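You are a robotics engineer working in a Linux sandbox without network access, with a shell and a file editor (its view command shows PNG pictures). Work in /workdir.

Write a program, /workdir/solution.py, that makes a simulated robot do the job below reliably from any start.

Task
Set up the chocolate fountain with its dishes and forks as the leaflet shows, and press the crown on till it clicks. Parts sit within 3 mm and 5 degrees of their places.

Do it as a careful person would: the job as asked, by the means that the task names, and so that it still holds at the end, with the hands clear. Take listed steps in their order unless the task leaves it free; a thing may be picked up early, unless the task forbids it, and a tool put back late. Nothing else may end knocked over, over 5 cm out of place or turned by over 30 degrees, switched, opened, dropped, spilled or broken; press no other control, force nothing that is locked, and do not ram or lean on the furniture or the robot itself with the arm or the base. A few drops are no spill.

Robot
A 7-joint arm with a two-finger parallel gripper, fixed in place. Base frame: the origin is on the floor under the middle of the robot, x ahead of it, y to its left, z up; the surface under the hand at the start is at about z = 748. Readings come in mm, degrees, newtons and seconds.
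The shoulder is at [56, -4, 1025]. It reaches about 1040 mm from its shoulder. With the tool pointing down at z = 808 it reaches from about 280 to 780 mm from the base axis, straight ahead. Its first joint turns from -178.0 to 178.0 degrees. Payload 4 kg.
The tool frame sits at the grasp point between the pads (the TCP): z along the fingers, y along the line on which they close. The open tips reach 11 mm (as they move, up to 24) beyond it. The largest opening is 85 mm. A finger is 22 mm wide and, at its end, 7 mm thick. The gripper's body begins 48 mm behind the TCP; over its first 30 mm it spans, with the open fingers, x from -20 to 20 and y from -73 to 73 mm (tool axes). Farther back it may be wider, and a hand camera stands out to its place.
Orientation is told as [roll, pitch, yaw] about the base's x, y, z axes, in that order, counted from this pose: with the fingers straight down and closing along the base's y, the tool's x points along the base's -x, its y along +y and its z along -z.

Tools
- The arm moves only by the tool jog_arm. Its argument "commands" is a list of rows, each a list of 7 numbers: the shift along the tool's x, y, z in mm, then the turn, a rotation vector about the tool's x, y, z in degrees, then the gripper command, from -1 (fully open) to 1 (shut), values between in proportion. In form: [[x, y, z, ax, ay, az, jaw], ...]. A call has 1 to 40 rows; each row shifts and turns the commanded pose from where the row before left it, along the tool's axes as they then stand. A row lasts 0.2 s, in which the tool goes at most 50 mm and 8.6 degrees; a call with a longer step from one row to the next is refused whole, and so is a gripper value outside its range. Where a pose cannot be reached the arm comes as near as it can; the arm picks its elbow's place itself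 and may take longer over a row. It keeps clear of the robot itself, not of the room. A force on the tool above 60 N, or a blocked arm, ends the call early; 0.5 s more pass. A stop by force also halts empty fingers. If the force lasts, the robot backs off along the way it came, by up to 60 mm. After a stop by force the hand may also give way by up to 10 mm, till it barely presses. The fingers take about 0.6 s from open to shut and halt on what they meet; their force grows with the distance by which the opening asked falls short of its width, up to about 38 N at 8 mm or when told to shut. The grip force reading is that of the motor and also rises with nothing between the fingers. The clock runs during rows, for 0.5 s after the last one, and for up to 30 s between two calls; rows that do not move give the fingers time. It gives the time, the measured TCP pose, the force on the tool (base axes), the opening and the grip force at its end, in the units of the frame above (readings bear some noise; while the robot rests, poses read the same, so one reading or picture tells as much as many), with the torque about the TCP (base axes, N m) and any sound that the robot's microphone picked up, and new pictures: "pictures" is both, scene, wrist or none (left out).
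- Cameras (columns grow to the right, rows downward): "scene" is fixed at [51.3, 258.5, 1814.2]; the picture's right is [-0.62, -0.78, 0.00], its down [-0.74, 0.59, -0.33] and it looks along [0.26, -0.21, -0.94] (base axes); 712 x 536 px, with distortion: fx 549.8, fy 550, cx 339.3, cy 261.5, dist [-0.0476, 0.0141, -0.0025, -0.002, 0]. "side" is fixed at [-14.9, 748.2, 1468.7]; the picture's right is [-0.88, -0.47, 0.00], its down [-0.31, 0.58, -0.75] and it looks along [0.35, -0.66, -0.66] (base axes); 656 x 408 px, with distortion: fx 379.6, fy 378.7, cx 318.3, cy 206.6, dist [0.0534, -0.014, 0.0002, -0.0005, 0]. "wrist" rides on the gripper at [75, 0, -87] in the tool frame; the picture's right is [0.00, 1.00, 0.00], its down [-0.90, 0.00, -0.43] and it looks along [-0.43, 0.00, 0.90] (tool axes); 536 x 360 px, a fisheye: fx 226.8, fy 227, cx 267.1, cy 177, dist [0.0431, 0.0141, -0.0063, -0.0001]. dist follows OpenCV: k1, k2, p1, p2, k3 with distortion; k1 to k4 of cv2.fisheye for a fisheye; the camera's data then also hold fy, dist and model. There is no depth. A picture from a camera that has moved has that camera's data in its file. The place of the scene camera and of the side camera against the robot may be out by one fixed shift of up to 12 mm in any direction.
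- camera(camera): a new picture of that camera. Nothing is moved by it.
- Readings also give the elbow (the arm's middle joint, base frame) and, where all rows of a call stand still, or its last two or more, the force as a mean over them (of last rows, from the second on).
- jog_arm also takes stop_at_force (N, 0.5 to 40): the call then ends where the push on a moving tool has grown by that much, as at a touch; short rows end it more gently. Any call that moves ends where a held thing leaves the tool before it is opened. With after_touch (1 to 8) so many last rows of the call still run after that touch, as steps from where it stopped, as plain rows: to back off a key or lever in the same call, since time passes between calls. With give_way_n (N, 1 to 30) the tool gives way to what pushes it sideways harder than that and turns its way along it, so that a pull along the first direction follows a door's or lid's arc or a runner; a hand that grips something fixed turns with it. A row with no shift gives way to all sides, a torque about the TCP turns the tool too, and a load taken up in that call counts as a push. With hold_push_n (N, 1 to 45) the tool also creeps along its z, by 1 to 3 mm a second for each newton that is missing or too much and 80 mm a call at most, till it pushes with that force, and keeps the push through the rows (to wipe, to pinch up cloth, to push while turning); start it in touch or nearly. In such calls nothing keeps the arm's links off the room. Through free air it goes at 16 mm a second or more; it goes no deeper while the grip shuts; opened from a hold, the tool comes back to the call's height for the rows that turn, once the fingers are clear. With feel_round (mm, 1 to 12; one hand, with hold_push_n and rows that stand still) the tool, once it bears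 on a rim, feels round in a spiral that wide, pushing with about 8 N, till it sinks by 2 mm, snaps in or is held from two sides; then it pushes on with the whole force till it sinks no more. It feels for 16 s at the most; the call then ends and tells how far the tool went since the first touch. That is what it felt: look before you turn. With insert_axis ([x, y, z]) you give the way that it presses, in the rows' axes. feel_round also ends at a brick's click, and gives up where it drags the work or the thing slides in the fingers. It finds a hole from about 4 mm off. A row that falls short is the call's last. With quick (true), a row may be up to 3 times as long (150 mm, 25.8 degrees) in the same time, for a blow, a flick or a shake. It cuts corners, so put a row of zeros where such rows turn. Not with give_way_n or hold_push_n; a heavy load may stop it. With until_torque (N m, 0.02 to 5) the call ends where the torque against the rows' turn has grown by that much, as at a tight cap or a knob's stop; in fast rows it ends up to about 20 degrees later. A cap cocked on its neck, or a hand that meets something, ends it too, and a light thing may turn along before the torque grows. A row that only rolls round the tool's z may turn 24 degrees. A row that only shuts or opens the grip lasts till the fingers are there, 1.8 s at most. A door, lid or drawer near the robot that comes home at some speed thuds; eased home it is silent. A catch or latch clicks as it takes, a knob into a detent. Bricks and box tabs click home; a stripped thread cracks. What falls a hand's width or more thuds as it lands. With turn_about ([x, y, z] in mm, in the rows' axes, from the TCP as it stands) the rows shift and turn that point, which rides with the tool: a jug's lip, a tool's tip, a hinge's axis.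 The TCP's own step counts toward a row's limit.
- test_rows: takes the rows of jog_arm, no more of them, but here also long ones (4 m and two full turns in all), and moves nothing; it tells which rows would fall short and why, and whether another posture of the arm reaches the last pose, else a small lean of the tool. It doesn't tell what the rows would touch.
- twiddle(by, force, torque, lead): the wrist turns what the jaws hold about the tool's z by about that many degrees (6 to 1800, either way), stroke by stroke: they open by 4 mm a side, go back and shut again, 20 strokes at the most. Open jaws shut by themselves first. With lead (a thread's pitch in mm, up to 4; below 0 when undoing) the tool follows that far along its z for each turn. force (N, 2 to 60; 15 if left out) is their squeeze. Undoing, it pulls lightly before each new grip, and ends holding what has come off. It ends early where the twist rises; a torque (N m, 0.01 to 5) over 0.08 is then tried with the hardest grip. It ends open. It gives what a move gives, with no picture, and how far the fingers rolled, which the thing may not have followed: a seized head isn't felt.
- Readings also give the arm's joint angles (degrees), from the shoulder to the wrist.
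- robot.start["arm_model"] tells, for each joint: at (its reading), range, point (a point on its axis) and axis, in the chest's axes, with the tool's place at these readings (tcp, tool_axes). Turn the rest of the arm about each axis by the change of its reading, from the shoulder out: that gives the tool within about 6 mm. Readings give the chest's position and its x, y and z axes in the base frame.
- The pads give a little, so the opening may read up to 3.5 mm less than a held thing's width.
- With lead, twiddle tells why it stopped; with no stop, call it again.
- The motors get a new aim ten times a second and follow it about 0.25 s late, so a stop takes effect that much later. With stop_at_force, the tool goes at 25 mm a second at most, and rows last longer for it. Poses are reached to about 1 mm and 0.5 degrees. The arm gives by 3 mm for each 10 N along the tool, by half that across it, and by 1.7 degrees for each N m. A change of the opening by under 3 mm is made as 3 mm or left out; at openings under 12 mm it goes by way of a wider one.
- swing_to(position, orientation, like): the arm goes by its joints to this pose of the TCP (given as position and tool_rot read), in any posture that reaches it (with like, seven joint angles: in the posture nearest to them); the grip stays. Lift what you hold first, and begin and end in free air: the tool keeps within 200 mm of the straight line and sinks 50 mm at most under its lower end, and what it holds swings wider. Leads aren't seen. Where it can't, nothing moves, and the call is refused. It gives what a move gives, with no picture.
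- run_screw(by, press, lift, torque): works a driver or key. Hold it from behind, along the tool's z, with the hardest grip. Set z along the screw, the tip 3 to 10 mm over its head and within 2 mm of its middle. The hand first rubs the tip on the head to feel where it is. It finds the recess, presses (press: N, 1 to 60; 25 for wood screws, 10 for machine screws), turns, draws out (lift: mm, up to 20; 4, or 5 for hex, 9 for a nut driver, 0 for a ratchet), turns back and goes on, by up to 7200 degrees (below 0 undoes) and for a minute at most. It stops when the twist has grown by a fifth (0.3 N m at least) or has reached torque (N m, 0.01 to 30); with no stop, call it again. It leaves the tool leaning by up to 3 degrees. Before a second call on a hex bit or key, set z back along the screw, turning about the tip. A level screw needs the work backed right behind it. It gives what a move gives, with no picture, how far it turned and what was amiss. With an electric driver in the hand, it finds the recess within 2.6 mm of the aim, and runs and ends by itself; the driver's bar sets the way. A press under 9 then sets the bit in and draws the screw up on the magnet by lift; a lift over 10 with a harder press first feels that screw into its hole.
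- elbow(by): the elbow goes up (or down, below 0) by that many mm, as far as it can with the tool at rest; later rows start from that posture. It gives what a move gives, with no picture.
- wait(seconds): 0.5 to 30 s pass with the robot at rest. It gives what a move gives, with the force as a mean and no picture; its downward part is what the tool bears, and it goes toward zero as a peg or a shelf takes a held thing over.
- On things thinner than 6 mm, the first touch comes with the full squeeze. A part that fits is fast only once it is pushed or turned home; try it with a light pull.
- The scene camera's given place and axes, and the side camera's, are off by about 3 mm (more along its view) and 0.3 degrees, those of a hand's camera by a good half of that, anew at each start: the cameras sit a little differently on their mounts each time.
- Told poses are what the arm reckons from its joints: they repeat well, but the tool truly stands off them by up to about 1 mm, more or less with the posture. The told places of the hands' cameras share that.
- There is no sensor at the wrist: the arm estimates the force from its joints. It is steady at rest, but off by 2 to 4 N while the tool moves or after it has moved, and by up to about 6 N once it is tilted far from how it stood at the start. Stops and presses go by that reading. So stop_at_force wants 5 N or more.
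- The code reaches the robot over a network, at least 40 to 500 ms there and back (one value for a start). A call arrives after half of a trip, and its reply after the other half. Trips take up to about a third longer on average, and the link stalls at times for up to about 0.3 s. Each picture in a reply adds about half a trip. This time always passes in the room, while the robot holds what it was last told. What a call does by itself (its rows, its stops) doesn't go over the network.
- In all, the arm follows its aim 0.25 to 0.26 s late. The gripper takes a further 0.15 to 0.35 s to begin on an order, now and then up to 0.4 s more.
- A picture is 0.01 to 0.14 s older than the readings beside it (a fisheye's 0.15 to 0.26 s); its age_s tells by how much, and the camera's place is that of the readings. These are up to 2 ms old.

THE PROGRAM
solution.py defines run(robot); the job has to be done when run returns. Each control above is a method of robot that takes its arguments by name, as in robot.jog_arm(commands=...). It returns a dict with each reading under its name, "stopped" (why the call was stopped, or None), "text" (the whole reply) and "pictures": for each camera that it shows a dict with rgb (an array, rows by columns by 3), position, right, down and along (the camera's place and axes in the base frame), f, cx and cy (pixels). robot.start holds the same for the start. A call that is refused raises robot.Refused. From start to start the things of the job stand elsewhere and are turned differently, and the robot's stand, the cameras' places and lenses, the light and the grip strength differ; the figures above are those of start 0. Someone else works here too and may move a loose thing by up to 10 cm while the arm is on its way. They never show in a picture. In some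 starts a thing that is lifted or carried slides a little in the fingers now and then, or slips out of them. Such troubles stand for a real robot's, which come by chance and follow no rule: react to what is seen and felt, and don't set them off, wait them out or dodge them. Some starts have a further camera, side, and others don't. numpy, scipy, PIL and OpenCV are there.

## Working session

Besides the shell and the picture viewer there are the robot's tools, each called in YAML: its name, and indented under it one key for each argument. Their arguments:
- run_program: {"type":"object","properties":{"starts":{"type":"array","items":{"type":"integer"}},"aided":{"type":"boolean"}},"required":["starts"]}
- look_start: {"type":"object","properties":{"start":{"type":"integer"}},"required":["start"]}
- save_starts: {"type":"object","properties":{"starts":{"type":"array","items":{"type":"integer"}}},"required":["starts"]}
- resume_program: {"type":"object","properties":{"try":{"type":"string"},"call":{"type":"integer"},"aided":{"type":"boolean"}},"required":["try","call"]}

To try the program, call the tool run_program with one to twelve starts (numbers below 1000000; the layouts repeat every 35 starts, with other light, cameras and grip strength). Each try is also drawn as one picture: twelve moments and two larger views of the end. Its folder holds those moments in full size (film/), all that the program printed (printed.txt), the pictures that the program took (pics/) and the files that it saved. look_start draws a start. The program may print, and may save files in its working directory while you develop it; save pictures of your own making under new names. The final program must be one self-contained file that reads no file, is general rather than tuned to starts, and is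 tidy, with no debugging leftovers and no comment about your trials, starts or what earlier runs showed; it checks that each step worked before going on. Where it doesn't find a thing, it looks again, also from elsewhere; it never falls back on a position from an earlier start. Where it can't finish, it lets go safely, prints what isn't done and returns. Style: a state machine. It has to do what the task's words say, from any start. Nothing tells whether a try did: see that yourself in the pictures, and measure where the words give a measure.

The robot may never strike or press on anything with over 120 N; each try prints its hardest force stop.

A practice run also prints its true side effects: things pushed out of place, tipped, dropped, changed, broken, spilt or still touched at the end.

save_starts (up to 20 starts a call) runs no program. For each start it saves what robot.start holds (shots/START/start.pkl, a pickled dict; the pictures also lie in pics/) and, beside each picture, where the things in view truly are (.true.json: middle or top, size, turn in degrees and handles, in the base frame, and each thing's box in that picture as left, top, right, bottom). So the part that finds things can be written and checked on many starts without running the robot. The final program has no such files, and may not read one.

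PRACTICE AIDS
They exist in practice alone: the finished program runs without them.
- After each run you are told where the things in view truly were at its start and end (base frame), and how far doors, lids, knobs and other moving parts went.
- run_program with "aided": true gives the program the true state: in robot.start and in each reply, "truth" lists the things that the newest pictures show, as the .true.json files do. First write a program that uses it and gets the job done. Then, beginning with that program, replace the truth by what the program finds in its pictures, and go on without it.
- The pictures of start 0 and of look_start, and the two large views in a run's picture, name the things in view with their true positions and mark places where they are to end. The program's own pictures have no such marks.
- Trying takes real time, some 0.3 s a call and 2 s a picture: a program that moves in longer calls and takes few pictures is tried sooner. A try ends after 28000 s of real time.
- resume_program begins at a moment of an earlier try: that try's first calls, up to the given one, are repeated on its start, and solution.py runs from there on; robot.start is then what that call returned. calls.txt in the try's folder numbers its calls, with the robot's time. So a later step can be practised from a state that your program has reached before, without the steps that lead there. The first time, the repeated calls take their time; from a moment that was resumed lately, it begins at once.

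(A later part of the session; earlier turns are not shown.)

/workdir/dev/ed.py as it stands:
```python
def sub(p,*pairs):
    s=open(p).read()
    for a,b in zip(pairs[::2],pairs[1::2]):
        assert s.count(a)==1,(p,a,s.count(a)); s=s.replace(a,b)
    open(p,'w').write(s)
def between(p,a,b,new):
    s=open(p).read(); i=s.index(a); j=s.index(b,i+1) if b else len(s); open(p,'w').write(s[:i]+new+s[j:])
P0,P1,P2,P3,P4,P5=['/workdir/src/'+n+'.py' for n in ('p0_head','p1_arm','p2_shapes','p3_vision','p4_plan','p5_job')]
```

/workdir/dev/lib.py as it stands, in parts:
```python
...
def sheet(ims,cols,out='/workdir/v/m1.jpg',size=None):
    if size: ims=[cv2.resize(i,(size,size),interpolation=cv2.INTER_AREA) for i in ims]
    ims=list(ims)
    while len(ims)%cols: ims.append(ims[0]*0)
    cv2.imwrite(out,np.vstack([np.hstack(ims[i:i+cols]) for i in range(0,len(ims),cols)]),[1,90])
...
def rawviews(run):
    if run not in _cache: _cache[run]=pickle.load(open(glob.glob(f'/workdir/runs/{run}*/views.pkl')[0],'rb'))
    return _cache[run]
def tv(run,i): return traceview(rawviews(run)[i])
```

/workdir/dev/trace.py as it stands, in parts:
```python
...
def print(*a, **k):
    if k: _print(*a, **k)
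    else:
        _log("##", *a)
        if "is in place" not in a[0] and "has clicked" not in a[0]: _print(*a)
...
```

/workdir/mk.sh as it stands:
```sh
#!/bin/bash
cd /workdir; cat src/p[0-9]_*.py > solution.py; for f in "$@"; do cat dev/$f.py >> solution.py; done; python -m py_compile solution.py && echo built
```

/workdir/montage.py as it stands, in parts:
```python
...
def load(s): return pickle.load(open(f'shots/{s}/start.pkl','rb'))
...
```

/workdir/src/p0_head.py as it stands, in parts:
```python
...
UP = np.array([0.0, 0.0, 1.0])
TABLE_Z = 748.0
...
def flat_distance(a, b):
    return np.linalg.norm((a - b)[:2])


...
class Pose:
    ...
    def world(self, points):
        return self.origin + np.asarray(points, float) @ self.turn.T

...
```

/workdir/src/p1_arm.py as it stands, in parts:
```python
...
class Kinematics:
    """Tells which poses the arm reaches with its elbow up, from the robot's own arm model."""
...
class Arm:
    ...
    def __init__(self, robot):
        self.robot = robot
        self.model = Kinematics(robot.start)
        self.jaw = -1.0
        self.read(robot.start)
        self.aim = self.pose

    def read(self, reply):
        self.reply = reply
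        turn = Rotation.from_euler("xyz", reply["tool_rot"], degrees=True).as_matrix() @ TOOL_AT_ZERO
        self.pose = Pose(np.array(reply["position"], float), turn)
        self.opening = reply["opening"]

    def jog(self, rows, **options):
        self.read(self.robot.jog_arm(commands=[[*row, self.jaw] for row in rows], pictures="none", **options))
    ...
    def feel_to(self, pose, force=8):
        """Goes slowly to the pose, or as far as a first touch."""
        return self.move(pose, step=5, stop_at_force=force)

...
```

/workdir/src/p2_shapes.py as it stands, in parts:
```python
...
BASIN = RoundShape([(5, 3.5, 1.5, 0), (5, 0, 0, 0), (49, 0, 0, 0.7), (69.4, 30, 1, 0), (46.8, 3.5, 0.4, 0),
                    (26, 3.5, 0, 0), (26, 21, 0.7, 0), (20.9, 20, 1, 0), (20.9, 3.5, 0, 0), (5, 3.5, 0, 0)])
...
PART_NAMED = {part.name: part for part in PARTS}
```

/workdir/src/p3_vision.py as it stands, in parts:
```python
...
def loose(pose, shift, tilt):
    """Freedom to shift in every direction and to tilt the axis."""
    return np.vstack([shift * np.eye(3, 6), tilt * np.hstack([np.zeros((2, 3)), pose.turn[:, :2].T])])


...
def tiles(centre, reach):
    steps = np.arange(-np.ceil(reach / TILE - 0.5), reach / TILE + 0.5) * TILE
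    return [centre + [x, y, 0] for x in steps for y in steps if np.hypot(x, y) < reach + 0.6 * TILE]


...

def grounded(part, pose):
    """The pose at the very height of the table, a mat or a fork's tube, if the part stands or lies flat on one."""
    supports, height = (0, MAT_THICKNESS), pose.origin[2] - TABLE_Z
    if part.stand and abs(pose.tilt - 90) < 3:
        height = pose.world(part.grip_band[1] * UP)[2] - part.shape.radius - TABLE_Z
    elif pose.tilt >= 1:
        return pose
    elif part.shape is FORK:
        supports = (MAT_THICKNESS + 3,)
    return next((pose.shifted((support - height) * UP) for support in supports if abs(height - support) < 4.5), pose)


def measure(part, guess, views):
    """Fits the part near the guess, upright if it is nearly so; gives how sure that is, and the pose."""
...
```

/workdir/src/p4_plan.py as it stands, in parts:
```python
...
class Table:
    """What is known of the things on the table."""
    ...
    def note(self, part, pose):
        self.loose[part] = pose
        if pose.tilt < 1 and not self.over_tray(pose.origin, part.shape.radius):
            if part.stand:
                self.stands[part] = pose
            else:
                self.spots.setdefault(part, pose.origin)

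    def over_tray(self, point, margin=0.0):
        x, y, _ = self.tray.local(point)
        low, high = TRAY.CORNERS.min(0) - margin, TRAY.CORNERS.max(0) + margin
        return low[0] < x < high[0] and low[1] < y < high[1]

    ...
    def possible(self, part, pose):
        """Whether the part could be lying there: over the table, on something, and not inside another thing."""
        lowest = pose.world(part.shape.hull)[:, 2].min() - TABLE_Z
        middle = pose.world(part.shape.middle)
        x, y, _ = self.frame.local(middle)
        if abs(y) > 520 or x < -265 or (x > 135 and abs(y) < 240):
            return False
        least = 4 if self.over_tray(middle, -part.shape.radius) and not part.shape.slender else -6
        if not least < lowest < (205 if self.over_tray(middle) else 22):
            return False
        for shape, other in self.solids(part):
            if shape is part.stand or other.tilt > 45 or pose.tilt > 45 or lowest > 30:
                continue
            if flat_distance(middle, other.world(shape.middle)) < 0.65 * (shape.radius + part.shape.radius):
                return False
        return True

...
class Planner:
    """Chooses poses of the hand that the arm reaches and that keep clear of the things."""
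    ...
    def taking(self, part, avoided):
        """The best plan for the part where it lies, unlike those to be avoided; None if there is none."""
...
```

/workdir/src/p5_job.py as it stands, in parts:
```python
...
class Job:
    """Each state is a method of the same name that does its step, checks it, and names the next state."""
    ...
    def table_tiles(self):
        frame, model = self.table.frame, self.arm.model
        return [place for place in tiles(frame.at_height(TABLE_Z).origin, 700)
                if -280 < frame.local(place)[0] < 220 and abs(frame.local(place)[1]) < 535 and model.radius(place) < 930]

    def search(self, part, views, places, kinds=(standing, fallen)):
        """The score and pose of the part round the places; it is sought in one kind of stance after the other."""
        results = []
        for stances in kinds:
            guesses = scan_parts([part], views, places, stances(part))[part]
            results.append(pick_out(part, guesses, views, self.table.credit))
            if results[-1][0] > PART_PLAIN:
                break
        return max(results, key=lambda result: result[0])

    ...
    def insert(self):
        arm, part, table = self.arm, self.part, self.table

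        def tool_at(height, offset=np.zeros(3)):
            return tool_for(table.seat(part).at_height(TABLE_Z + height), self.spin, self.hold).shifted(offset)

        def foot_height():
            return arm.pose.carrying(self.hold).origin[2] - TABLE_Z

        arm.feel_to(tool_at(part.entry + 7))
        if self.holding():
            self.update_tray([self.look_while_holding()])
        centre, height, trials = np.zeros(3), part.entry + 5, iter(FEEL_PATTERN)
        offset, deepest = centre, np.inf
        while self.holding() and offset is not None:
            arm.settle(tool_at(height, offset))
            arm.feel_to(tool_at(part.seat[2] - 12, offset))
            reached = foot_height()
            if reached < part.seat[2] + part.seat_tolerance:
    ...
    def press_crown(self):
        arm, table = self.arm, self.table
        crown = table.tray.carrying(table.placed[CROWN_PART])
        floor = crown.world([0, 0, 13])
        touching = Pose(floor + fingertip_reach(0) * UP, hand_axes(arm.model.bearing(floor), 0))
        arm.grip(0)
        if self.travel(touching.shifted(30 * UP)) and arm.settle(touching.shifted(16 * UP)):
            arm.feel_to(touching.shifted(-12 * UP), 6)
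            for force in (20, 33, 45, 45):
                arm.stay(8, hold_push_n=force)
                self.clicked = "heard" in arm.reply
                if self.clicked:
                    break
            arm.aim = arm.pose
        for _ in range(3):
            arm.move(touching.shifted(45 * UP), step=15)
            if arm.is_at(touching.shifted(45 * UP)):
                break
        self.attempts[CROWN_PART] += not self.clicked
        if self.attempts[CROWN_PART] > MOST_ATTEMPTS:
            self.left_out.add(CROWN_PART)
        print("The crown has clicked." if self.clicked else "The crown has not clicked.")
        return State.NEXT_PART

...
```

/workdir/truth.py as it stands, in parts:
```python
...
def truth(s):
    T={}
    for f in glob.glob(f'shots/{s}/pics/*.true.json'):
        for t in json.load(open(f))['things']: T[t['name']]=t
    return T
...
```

```bash
cd /workdir; grep -n -A42 "CARRY crown -> INSERT" runs/022_start1022/trace.txt | cut -c1-230; grep -c heard runs/022_start1022/trace.txt
```

```text
223:CARRY crown -> INSERT t=425 call 234 cpu 95 J3 -9.9
224-  jog 235 {'stop_at_force': 8} [ -4.4  -1.  234.5] tilt 169.5 F [-0.6, 0.2, -0.4] w 40.5  
225-  view 64 call 236
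226-  held 0.63 foot change [ 0.1  0.1 -0. ] swing 0.2 ERR [-0.1  0.8  0.9] truetilt 1
227-  tray True 0.70 [292.6 416.9 748.1] 44.9 ERR [ 0.2 -0.3  0.1]
228-  jog 239 {'stop_at_force': 8} [ -2.7  -1.1 217.4] tilt 170.0 F [-1.1, 0.1, -3.6] w 38.8 stopped in row 6: the force on the tool changed by as much a {'heard': 'snap'}
229-INSERT crown -> CHECK t=434 call 241 cpu 96 J3 -10.4
230-  view 65 call 244
231-  view 66 call 246
232-  tray True 0.69 [292.5 417.4 747.8] 45.0 ERR [ 0.2  0.1 -0.2]
233-  measure 0.49 [52. 47.] [ -2.1  -1.  189.2] tilt 0.0 ERR [-0.3  0.2  1.2] truetilt 0
234-  seated crown 0.49 [ -2.  -1. 189.] tilt 0.0 ERR [-0.2  0.3  1. ] truetilt 0
235-CHECK crown -> NEXT_PART t=439 call 246 cpu 96 J3 -9.6
236-NEXT_PART crown -> PRESS_CROWN t=439 call 246 cpu 96 J3 -9.6
237-  grip 0.0 30.1
238-  jog 250 {'stop_at_force': 6} [ -2.1  -1.2 224.1] tilt 179.9 F [-0.6, -0.1, 1.7] w 0.0 stopped in row 6: the force on the tool changed by as much a 
239-  jog 251 {'hold_push_n': 20} [ -1.8  -1.  223.9] tilt 179.6 F [-1.2, -2.2, 18.6] w 0.0  
240-  jog 252 {'hold_push_n': 33} [ -1.3  -0.7 223.9] tilt 179.5 F [-2.3, -4.7, 31.7] w 0.0  
241-  jog 253 {'hold_push_n': 45} [ -0.1  -0.2 223.7] tilt 179.3 F [-3.3, -7.0, 45.3] w 0.0  
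242-  jog 254 {'hold_push_n': 45} [ -0.   -0.2 223.6] tilt 179.3 F [-3.2, -6.9, 45.1] w 0.0  
243-  SHORT [ -3.2  -1.7 245.5] tilt 179.6 goal [ -2.   -1.  271.9] tilt 180.0 [53.4, 25.8, -10.9, 83.5, 4.7, 71.5, -3.8] chest axes: [[1.0, 0.0, 0.0], [0.0, 1.0, 0.0], [0.0, 0.0, 1.0]]
244-## The crown has not clicked.
245-PRESS_CROWN crown -> NEXT_PART t=458 call 256 cpu 96 J3 -11.0
246-NEXT_PART crown -> PRESS_CROWN t=458 call 256 cpu 96 J3 -11.0
247-  grip 0.0 30.6
248-  jog 260 {'stop_at_force': 6} [ -2.   -0.7 223.9] tilt 179.8 F [0.1, -1.1, 0.9] w 0.0 stopped in row 6: the force on the tool changed by as much a 
249-  jog 261 {'hold_push_n': 20} [ -1.9  -0.6 223.6] tilt 179.7 F [-1.2, -3.4, 19.9] w 0.0  
250-  jog 262 {'hold_push_n': 33} [ -1.6  -0.5 223.5] tilt 179.5 F [-2.3, -5.8, 33.6] w 0.0  
251-  jog 263 {'hold_push_n': 45} [ -1.1  -0.3 223.7] tilt 179.4 F [-3.5, -8.1, 45.3] w 0.0  
252-  jog 264 {'hold_push_n': 45} [ -1.   -0.2 223.7] tilt 179.3 F [-3.3, -7.9, 45.2] w 0.0  
253-  SHORT [ -2.7  -1.9 245.6] tilt 179.3 goal [ -2.   -1.  271.9] tilt 180.0 [52.9, 26.1, -11.5, 83.1, 4.8, 71.9, -3.8] chest axes: [[1.0, 0.0, 0.0], [0.0, 1.0, 0.0], [0.0, 0.0, 1.0]]
254-## The crown has not clicked.
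255-PRESS_CROWN crown -> NEXT_PART t=475 call 266 cpu 96 J3 -11.5
256-NEXT_PART crown -> PRESS_CROWN t=475 call 266 cpu 96 J3 -11.5
257-  grip 0.0 30.4
258-  jog 270 {'stop_at_force': 6} [ -1.4  -0.9 224. ] tilt 179.8 F [-0.9, -0.1, 3.0] w 0.0 stopped in row 6: the force on the tool changed by as much a 
259-  jog 271 {'hold_push_n': 20} [ -1.1  -0.7 223.7] tilt 179.6 F [-2.6, -3.5, 20.5] w 0.0  
260-  jog 272 {'hold_push_n': 33} [ -1.   -0.8 223.6] tilt 179.5 F [-4.0, -5.3, 33.9] w 0.0  
261-  jog 273 {'hold_push_n': 45} [ -1.   -0.7 223.5] tilt 179.3 F [-4.3, -7.8, 45.6] w 0.0  
262-  jog 274 {'hold_push_n': 45} [ -0.9  -0.6 223.5] tilt 179.3 F [-4.3, -7.8, 45.7] w 0.0  
263-  SHORT [ -2.1  -1.2 246.2] tilt 179.5 goal [ -2.   -1.  271.9] tilt 180.0 [52.6, 26.0, -12.1, 83.2, 5.1, 71.6, -4.1] chest axes: [[1.0, 0.0, 0.0], [0.0, 1.0, 0.0], [0.0, 0.0, 1.0]]
264-## The crown has not clicked.
265-PRESS_CROWN crown -> NEXT_PART t=492 call 276 cpu 96 J3 -12.2
1
```

```bash
cd /workdir && sed -n '/SURVEY  -> NEXT/,/LEAVE_PART basin/p' runs/022_start1018/trace.txt | grep -v "^  view" | cut -c1-170 | head -70
```

```text
SURVEY  -> NEXT_PART t=44 call 26 cpu 49 J3 24.0
NEXT_PART basin -> FIND_PART t=44 call 26 cpu 49 J3 24.0
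  measure 0.57 [56. 58.] [ 17.  369.6  14.6] tilt 0.0 ERR [-0.8  0.6  2.6] truetilt 0
FIND_PART basin -> TAKE t=86 call 31 cpu 50 J3 -5.9
  plan Plan(lean=30, spin=np.float64(82.5), opening=68, rest=None) [82.5 30.  -0. ]
  measure 0.42 [56. 57.  9.] [ 17.  369.5  14.6] tilt 0.0 ERR [ 9.3 28.6  2.6] truetilt 0
TAKE basin -> FIND_PART t=97 call 35 cpu 54 J3 1.8
  elbow 38 [66.6, 37.8, -26.3, 83.6, 8.5, 53.6, 43.6] -> [72.8, 36.0, -15.6, 84.0, -0.2, 53.2, 50.2] dt 1.5 moved [-0.1  0.  -0.5]
  measure 0.10 [10.  9.] [ 14.  369.2  14.8] tilt 0.0 ERR [ 7.3 26.2  2.8] truetilt 0
  search basin 0.58 [ -9.8 356.3  13.4] tilt 0.0 ERR [-0.3  0.3  1.4] truetilt 0
FIND_PART basin -> FIND_PART t=116 call 48 cpu 56 J3 3.7
  measure 0.59 [59. 59.] [ -9.8 355.6  14.4] tilt 1.4 ERR [-0.2 -0.1  2.4] truetilt 0
FIND_PART basin -> TAKE t=123 call 52 cpu 57 J3 -1.6
  plan Plan(lean=30, spin=np.float64(82.5), opening=68, rest=None) [82.5 29.7 -1.4]
  measure 0.54 [58. 58. 44.] [-10.1 355.6  14.2] tilt 1.4 ERR [-0.4 -0.4  2.2] truetilt 0
  jog 61 {'stop_at_force': 8} [-15.  352.7  43.4] tilt 150.3 F [-1.3, 0.7, 1.7] w 68.3  
  grip 52.0 41.8
  jog 64 {} [-15.2 353.2  74.3] tilt 150.0 F [-1.9, 1.4, 1.5] w 0.0 stopped in row 4: the held thing left the tool; the commande 
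## The basin has left the fingers.
TAKE basin -> FIND_PART t=147 call 65 cpu 61 J3 6.2
  measure 0.16 [17. 16.] [-10.  355.2  42.1] tilt 0.0 ERR [-0.7 -0.7 30.1] truetilt 0
  search basin 0.58 [ -8.7 356.   13.6] tilt 0.0 ERR [-0.4  0.8  1.6] truetilt 0
FIND_PART basin -> FIND_PART t=162 call 77 cpu 63 J3 3.8
  measure 0.54 [54. 54.] [ -8.8 355.6  14.5] tilt 0.0 ERR [-0.2  0.4  2.5] truetilt 0
FIND_PART basin -> TAKE t=169 call 81 cpu 64 J3 -1.6
  plan Plan(lean=30, spin=np.float64(82.5), opening=68, rest=None) [82.5 30.  -0. ]
  measure 0.51 [48. 55. 48.] [ -9.3 355.7  13.9] tilt 0.0 ERR [-0.6  0.2  1.9] truetilt 0
  jog 87 {'stop_at_force': 8} [-14.3 351.8  42.2] tilt 149.9 F [-0.8, 0.1, 3.0] w 68.3  
  grip 52.0 41.5
TAKE basin -> CARRY t=187 call 90 cpu 68 J3 3.3
  jog 91 {} [ 15.6 238.3 132. ] tilt 149.7 F [-2.7, 2.2, 0.5] w 41.1 stopped in row 11: the held thing left the tool; the command 
## The basin has left the fingers.
CARRY basin -> FIND_PART t=191 call 92 cpu 68 J3 1.9
  measure 0.08 [ 5. 11.] [ 22.3 240.1  97.8] tilt 0.0 ERR [ 28.4 -20.3  71.8] truetilt 18
  search basin 0.08 [ 49.8 308.6  11.6] tilt 0.0 ERR [ -0.5  47.7 -14.4] truetilt 18
  search basin 0.22 [ 34.3 254.1  38.4] tilt 171.4 ERR [ 27.2  -4.1 -17.4] truetilt 18
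  elbow 114 [50.4, 8.4, 26.2, 109.8, -5.9, 50.8, 6.6] -> [50.5, 8.3, 26.2, 109.9, -5.8, 50.8, 6.5] dt 1.1 moved [-0.3  0.3  0.2]
  elbow 117 [34.4, 17.8, 32.0, 99.0, -12.7, 54.3, 12.2] -> [34.5, 17.7, 32.0, 99.0, -12.6, 54.3, 12.1] dt 1.1 moved [-0.3  0.5  0.2]
  elbow 120 [18.5, 31.5, 34.9, 79.3, -21.4, 63.2, 16.4] -> [12.8, 30.1, 24.8, 79.1, -15.1, 61.7, 11.7] dt 1.4 moved [ 0.  -0.1 -0.2]
  search basin 0.16 [  5.7 292.6  12.6] tilt 8.9 ERR [-21.9   6.9 -13.6] truetilt 18
  search basin 0.28 [-130.9  221.7   37.2] tilt 173.6 ERR [ -66.1 -140.1  -18.7] truetilt 18
FIND_PART basin -> FIND_PART t=231 call 121 cpu 73 J3 24.8
  elbow 133 [33.0, 17.6, 30.1, 98.7, -11.9, 54.4, 11.5] -> [33.0, 17.6, 30.0, 98.8, -11.9, 54.3, 11.6] dt 1.1 moved [-0.1  0.   0. ]
  elbow 136 [17.3, 31.3, 33.0, 79.1, -20.5, 63.0, 15.7] -> [11.4, 29.9, 22.5, 79.0, -13.8, 61.6, 10.8] dt 1.5 moved [-0.3  0.5  0.2]
  search basin 0.16 [  7.7 296.9   2.5] tilt 0.0 ERR [-22.    9.6 -23.5] truetilt 18
  search basin 0.26 [-131.1  221.2   36.1] tilt 173.6 ERR [ -66.2 -140.5  -19.8] truetilt 18
FIND_PART basin -> FIND_PART t=261 call 137 cpu 77 J3 22.5
  elbow 149 [31.8, 17.6, 28.5, 98.4, -11.4, 54.6, 10.8] -> [31.8, 17.6, 28.5, 98.5, -11.4, 54.6, 10.8] dt 1.0 moved [-0.1  0.4 -0.1]
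  elbow 152 [16.8, 31.1, 32.2, 79.2, -20.1, 62.9, 15.3] -> [10.4, 29.7, 21.0, 78.9, -13.2, 61.4, 10.1] dt 1.5 moved [-0.2  0.   0.4]
  search basin 0.16 [  4.3 292.5  13.9] tilt 8.3 ERR [-22.4   5.9 -12.3] truetilt 18
  search basin 0.27 [ 30.3 245.   41.6] tilt 172.7 ERR [ 29.2 -10.  -14.2] truetilt 18
FIND_PART basin -> FIND_PART t=291 call 153 cpu 80 J3 21.0
FIND_PART basin -> LEAVE_PART t=291 call 153 cpu 80 J3 21.0
LEAVE_PART basin -> NEXT_PART t=291 call 153 cpu 80 J3 21.0
```

```bash
cd /workdir && grep -oh "'heard': '[^']*'" runs/*/trace.txt | sort | uniq -c; grep -h "heard': 'snap" runs/*/trace.txt | grep -v hold_push | cut -c1-90; echo; for f in runs/0{0,1[0-68],2}*/trace.txt; do grep -B3 -A14 "has left the fingers" $f | grep "left the tool\|has left\|search" | cut -c1-150 | sed "s|^|${f:5:13} |"; done | sed 's/the held thing.*//' | head -60
cat > /tmp/a.py <<'E'
exec(open('dev/lib.py').read())
V=rawviews('022_start1018'); ims=[]
for i,r in enumerate(V[:45]):
    t=[t for t in r['truth'] if 'basin' in t['name']]
    if t and t[0]['tilt']>10 and len(ims)<6: print(i,end=' '); ims.append(tv('022_start1018',i).raw[:,:,::-1])
sheet(ims,3)
E
python /tmp/a.py
```

```text
     76 'heard': 'snap'
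     18 'heard': 'thud'
      2 'heard': 'thud, thud'
  jog 239 {'stop_at_force': 8} [ -2.7  -1.1 217.4] tilt 170.0 F [-1.1, 0.1, -3.6] w 38.8 s

021_start1007   jog 162 {} [-194.2  431.9  153.1] tilt 162.5 F [2.7, -0.1, 0.9] w 0.0 stopped in row 4: 
021_start1007 ## The middle tier has left the fingers.
021_start1007   search middle tier 0.65 [-194.   432.6    7.9] tilt 7.8 ERR [ 1.1 -0.1  0.6] truetilt 8
021_start1008   jog 98 {} [  56.9 -208.5  251.2] tilt 165.1 F [-2.1, 0.8, 0.0] w 0.0 stopped in row 4: 
021_start1008 ## The tower has left the fingers.
021_start1008   search tower 0.60 [  58.8 -208.3   12.6] tilt 0.0 ERR [0.  0.8 0.6] truetilt 0
022_start1016   jog 131 {} [-130.8  225.    86.6] tilt 144.9 F [-0.1, 0.7, 0.0] w 33.1 stopped in row 4: 
022_start1016 ## The large tier has left the fingers.
022_start1016   search large tier 0.55 [-125.2  231.9   13.1] tilt 0.0 ERR [-0.4  1.1  1.6] truetilt 0
022_start1017 ## The crown has left the fingers.
022_start1017   jog 232 {} [  57.4 -388.1   71.7] tilt 170.1 F [-1.1, 0.5, 1.4] w 0.0 stopped in row 1: 
022_start1017   search crown 0.58 [  63.4 -389.2   11.3] tilt 0.0 ERR [-1.   1.  -0.7] truetilt 0
022_start1018   jog 64 {} [-15.2 353.2  74.3] tilt 150.0 F [-1.9, 1.4, 1.5] w 0.0 stopped in row 4: 
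022_start1018 ## The basin has left the fingers.
022_start1018   search basin 0.58 [ -8.7 356.   13.6] tilt 0.0 ERR [-0.4  0.8  1.6] truetilt 0
022_start1018   jog 91 {} [ 15.6 238.3 132. ] tilt 149.7 F [-2.7, 2.2, 0.5] w 41.1 stopped in row 11: 
022_start1018 ## The basin has left the fingers.
022_start1018   search basin 0.08 [ 49.8 308.6  11.6] tilt 0.0 ERR [ -0.5  47.7 -14.4] truetilt 18
022_start1018   search basin 0.22 [ 34.3 254.1  38.4] tilt 171.4 ERR [ 27.2  -4.1 -17.4] truetilt 18
022_start1019   jog 131 {} [-124.1  244.3  204.3] tilt 144.9 F [-3.0, -1.5, -3.5] w 0.0 stopped in row 7: 
022_start1019 ## The large tier has left the fingers.
022_start1019   search large tier 0.63 [-108.1  255.3   12.9] tilt 0.0 ERR [ 0.4 -0.2  1.4] truetilt 0
32 33 34 35 36 37 grep: runs/00*/trace.txt: No such file or directory
```

View /workdir/v/m1.jpg

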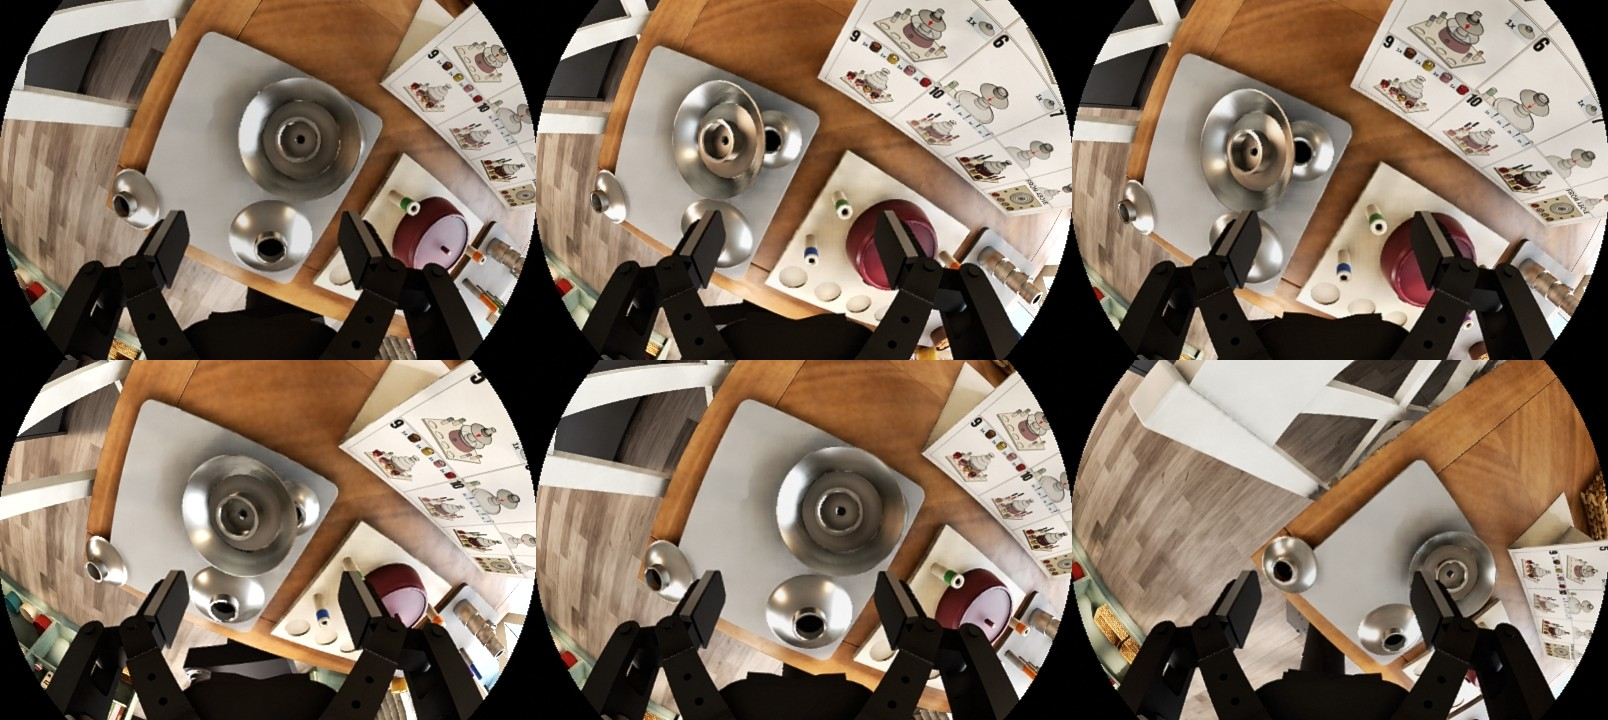

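```bash
cd /workdir && python - <<'E'
exec(open('dev/ed.py').read())
sub(P1,'''        self.jaw = -1.0
''','''        self.jaw = -1.0
        self.heard = ""
''','''        self.opening = reply["opening"]
''','''        self.opening = reply["opening"]
        self.heard += reply.get("heard") or ""
''')
sub(P3,'''def grounded(part, pose):''','''def propped(part):
    """(support, tilt, direction) of a part that has come to lie on or against another thing."""
    if part.shape.slender:
        return [(TABLE_Z + 7, tilt, direction) for tilt in (76, 102) for direction in range(0, 360, 8)]
    slants = [(0, 0)] + [(tilt, direction) for tilt, step in ((17, 45), (35, 30)) for direction in range(0, 360, step)]
    return [(TABLE_Z + height, *slant) for height in (10, 27, 44, 61) for slant in slants]


def grounded(part, pose):''')
sub(P4,'''(205 if self.over_tray(middle) else 22)''','''(205 if self.over_tray(middle) else 45)''',
'''            if flat_distance(middle, other.world(shape.middle)) < 0.65 * (shape.radius + part.shape.radius):
                return False
''','''            if (flat_distance(middle, other.world(shape.middle)) < 0.65 * (shape.radius + part.shape.radius)
                    and middle[2] < other.origin[2] + shape.height - 5):
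                return False
''')
sub(P5,'kinds=(standing, fallen))','kinds=(standing, fallen, propped))',
'''        arm.feel_to(tool_at(part.entry + 7))
''','''        arm.heard = ""
        arm.feel_to(tool_at(part.entry + 7))
''',
'''self.clicked = "heard" in arm.reply''','''self.clicked = "snap" in arm.heard''')
E
cat dev/drop.py; cat > /tmp/a.py <<'E'
exec(open('dev/lib.py').read())
run='022_start1018'; part=PART_NAMED['basin']; w=tv(run,34)
J=Job.__new__(Job); T=J.table=Table(); T.frame=T.tray=w.tray
class A: model=Kinematics(pickle.load(open(f'shots/{1018%35}/start.pkl','rb')))
J.arm=A
for p,q in w.loose.items():
    if p is not part: T.note(p,q)
below=w.loose[part].world(BASIN.middle)*[1,1,0]+TABLE_Z*UP
for idx,places in (((34,35,36),tiles(below,150)),(range(37,44),J.table_tiles())):
    t0=time.time(); views=[tv(run,i) for i in idx]
    s,p=J.search(part,views,places); print(round(s,2),p.tilt,p.world(BASIN.middle),w.truth['fountain basin']['centre'],time.time()-t0)
s,p=measure(part,p,[tv(run,32),tv(run,33)]); print(s,p.tilt,p.world(BASIN.middle),T.possible(part,p))
T.note(part,p); print(Planner(A.model,T).taking(part,[]))
E
python /tmp/a.py
```

```text
# ---- development: lets parts fall on purpose, to practise the recovery
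_armed = {}
_init3 = Job.__init__
def _init4(self, robot):
    _init3(self, robot)
    rng = np.random.default_rng(int(robot.start["pictures"]["wrist"]["rgb"].sum()) % 100000)
    for group in _GROUPS:
        _armed[PARTS[rng.choice(group)]] = rng.choice([0.0, rng.uniform(0.1, 0.8)])
    _log("## armed", {p.name: round(float(f), 2) for p, f in _armed.items()})
Job.__init__ = _init4
_GROUPS = [[0, 1, 2, 3, 4, 5, 6], [7, 8, 9, 10], [11, 12, 13, 14]]
_follow0 = Arm.follow
def _follow1(self, poses, *a, **o):
    job = _J[0]
    if job.hold is not None and job.part in _armed and len(poses) > 3:
        n = int(_armed.pop(job.part) * len(poses))
        if n: _follow0(self, poses[:n], *a, **o)
        _print("DROP", job.part.name, _fmt(self.pose.carrying(job.hold))); _log("## DROP", job.part.name, _fmt(self.pose.carrying(job.hold)))
        self.grip(job.part.grip_width + 14); self.stay(4); self.grip(0); self.stay(4)
        return False
    return _follow0(self, poses, *a, **o)
Arm.follow = _follow1
0.55 19.3317337002619 [180.75 553.09 791.24] [181.0, 553.0, 789.0] 7.066564321517944
0.61 18.347222161156296 [180.89 552.85 792.12] [181.0, 553.0, 789.0] 34.13690257072449
0.5838159186319315 17.7287469878264 [181.1  553.19 791.95] True
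Plan(lean=30, spin=np.float64(-67.5), opening=68, rest=None)
```

```bash
cd /workdir && ./mk.sh trace && sed -n 88,97p runs/022_start1018/calls.txt | cut -c1-150
```

```text
built
88 184.7 s jog_arm
89 185.1 s camera
90 186.9 s jog_arm
91 189.9 s jog_arm
92 191.3 s jog_arm
93 193.8 s jog_arm
94 195.6 s jog_arm
95 196.8 s jog_arm
96 197.1 s camera
97 199.4 s jog_arm
```

resume_program:
  try: "022_start1018"
  call: 97
  aided: true

```text
start 1018: the program ran to its end; ended at 1194 s after 534 calls; force stops 0; side effects: none; picture: runs/023_start1018/film.png
truly, at the start (base frame, mm): chocolate fountain base middle [335.0, 318.0, 786.0], turned -45.0 degrees; fountain basin middle [115.0, 620.0, 775.0], turned -42.0 degrees; spiral auger middle [618.0, 177.0, 825.0], turned -45.0 degrees; fountain tower middle [554.0, 241.0, 828.0], turned -45.0 degrees; large fountain tier middle [113.0, 423.0, 776.0], turned -42.0 degrees; middle fountain tier middle [-77.0, 531.0, 770.0], turned -35.0 degrees; small fountain tier middle [237.0, 535.0, 773.0], turned -42.0 degrees; strawberry dish middle [567.0, -91.0, 775.0], turned 145.0 degrees; marshmallow dish middle [368.0, 48.0, 774.0], turned 34.0 degrees; banana dish middle [429.0, -11.0, 774.0], turned -40.0 degrees; fudge dish middle [457.0, 62.0, 780.0], turned -45.0 degrees; blue dipping fork middle [621.0, 40.0, 814.0], turned -45.0 degrees; green dipping fork middle [527.0, 133.0, 814.0], turned -45.0 degrees; orange dipping fork middle [481.0, 180.0, 814.0], turned -45.0 degrees; purple dipping fork middle [574.0, 86.0, 814.0], turned -45.0 degrees; fountain crown middle [682.0, 113.0, 772.0], turned -45.0 degrees
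truly, at the end (base frame, mm): chocolate fountain base middle [335.0, 318.0, 786.0], turned -45.0 degrees; fountain basin middle [364.0, 346.0, 819.0], turned -116.0 degrees; spiral auger middle [363.0, 346.0, 873.0], turned -16.0 degrees; fountain tower middle [364.0, 347.0, 876.0], turned -10.0 degrees; large fountain tier middle [364.0, 347.0, 854.0], turned -102.0 degrees; middle fountain tier middle [365.0, 347.0, 886.0], turned -92.0 degrees; small fountain tier middle [364.0, 346.0, 917.0], turned -63.0 degrees; strawberry dish middle [206.0, 326.0, 776.0], turned -64.0 degrees; marshmallow dish middle [252.0, 280.0, 776.0], turned -7.0 degrees; banana dish middle [297.0, 236.0, 776.0], turned 40.0 degrees; fudge dish middle [342.0, 190.0, 776.0], turned -15.0 degrees; blue dipping fork middle [250.0, 386.0, 816.0], turned 12.0 degrees; green dipping fork middle [303.0, 438.0, 816.0], turned 1.0 degrees; orange dipping fork middle [455.0, 286.0, 816.0], turned -31.0 degrees; purple dipping fork middle [403.0, 233.0, 816.0], turned -16.0 degrees; fountain crown middle [364.0, 347.0, 948.0], turned -10.0 degrees
The fountain is set up.
```

```bash
cd /workdir && sed -i 's/_armed\[PARTS\[rng.choice(group)\]\] = .*/_armed[PARTS[rng.choice(group)]] = rng.uniform(0.1, 0.65)/; s/^_GROUPS = .*/_GROUPS = [[0, 1, 2], [3, 4, 5], [6, 7, 8, 9, 10, 11]]/' dev/drop.py && ./mk.sh trace drop
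```

```text
built
```

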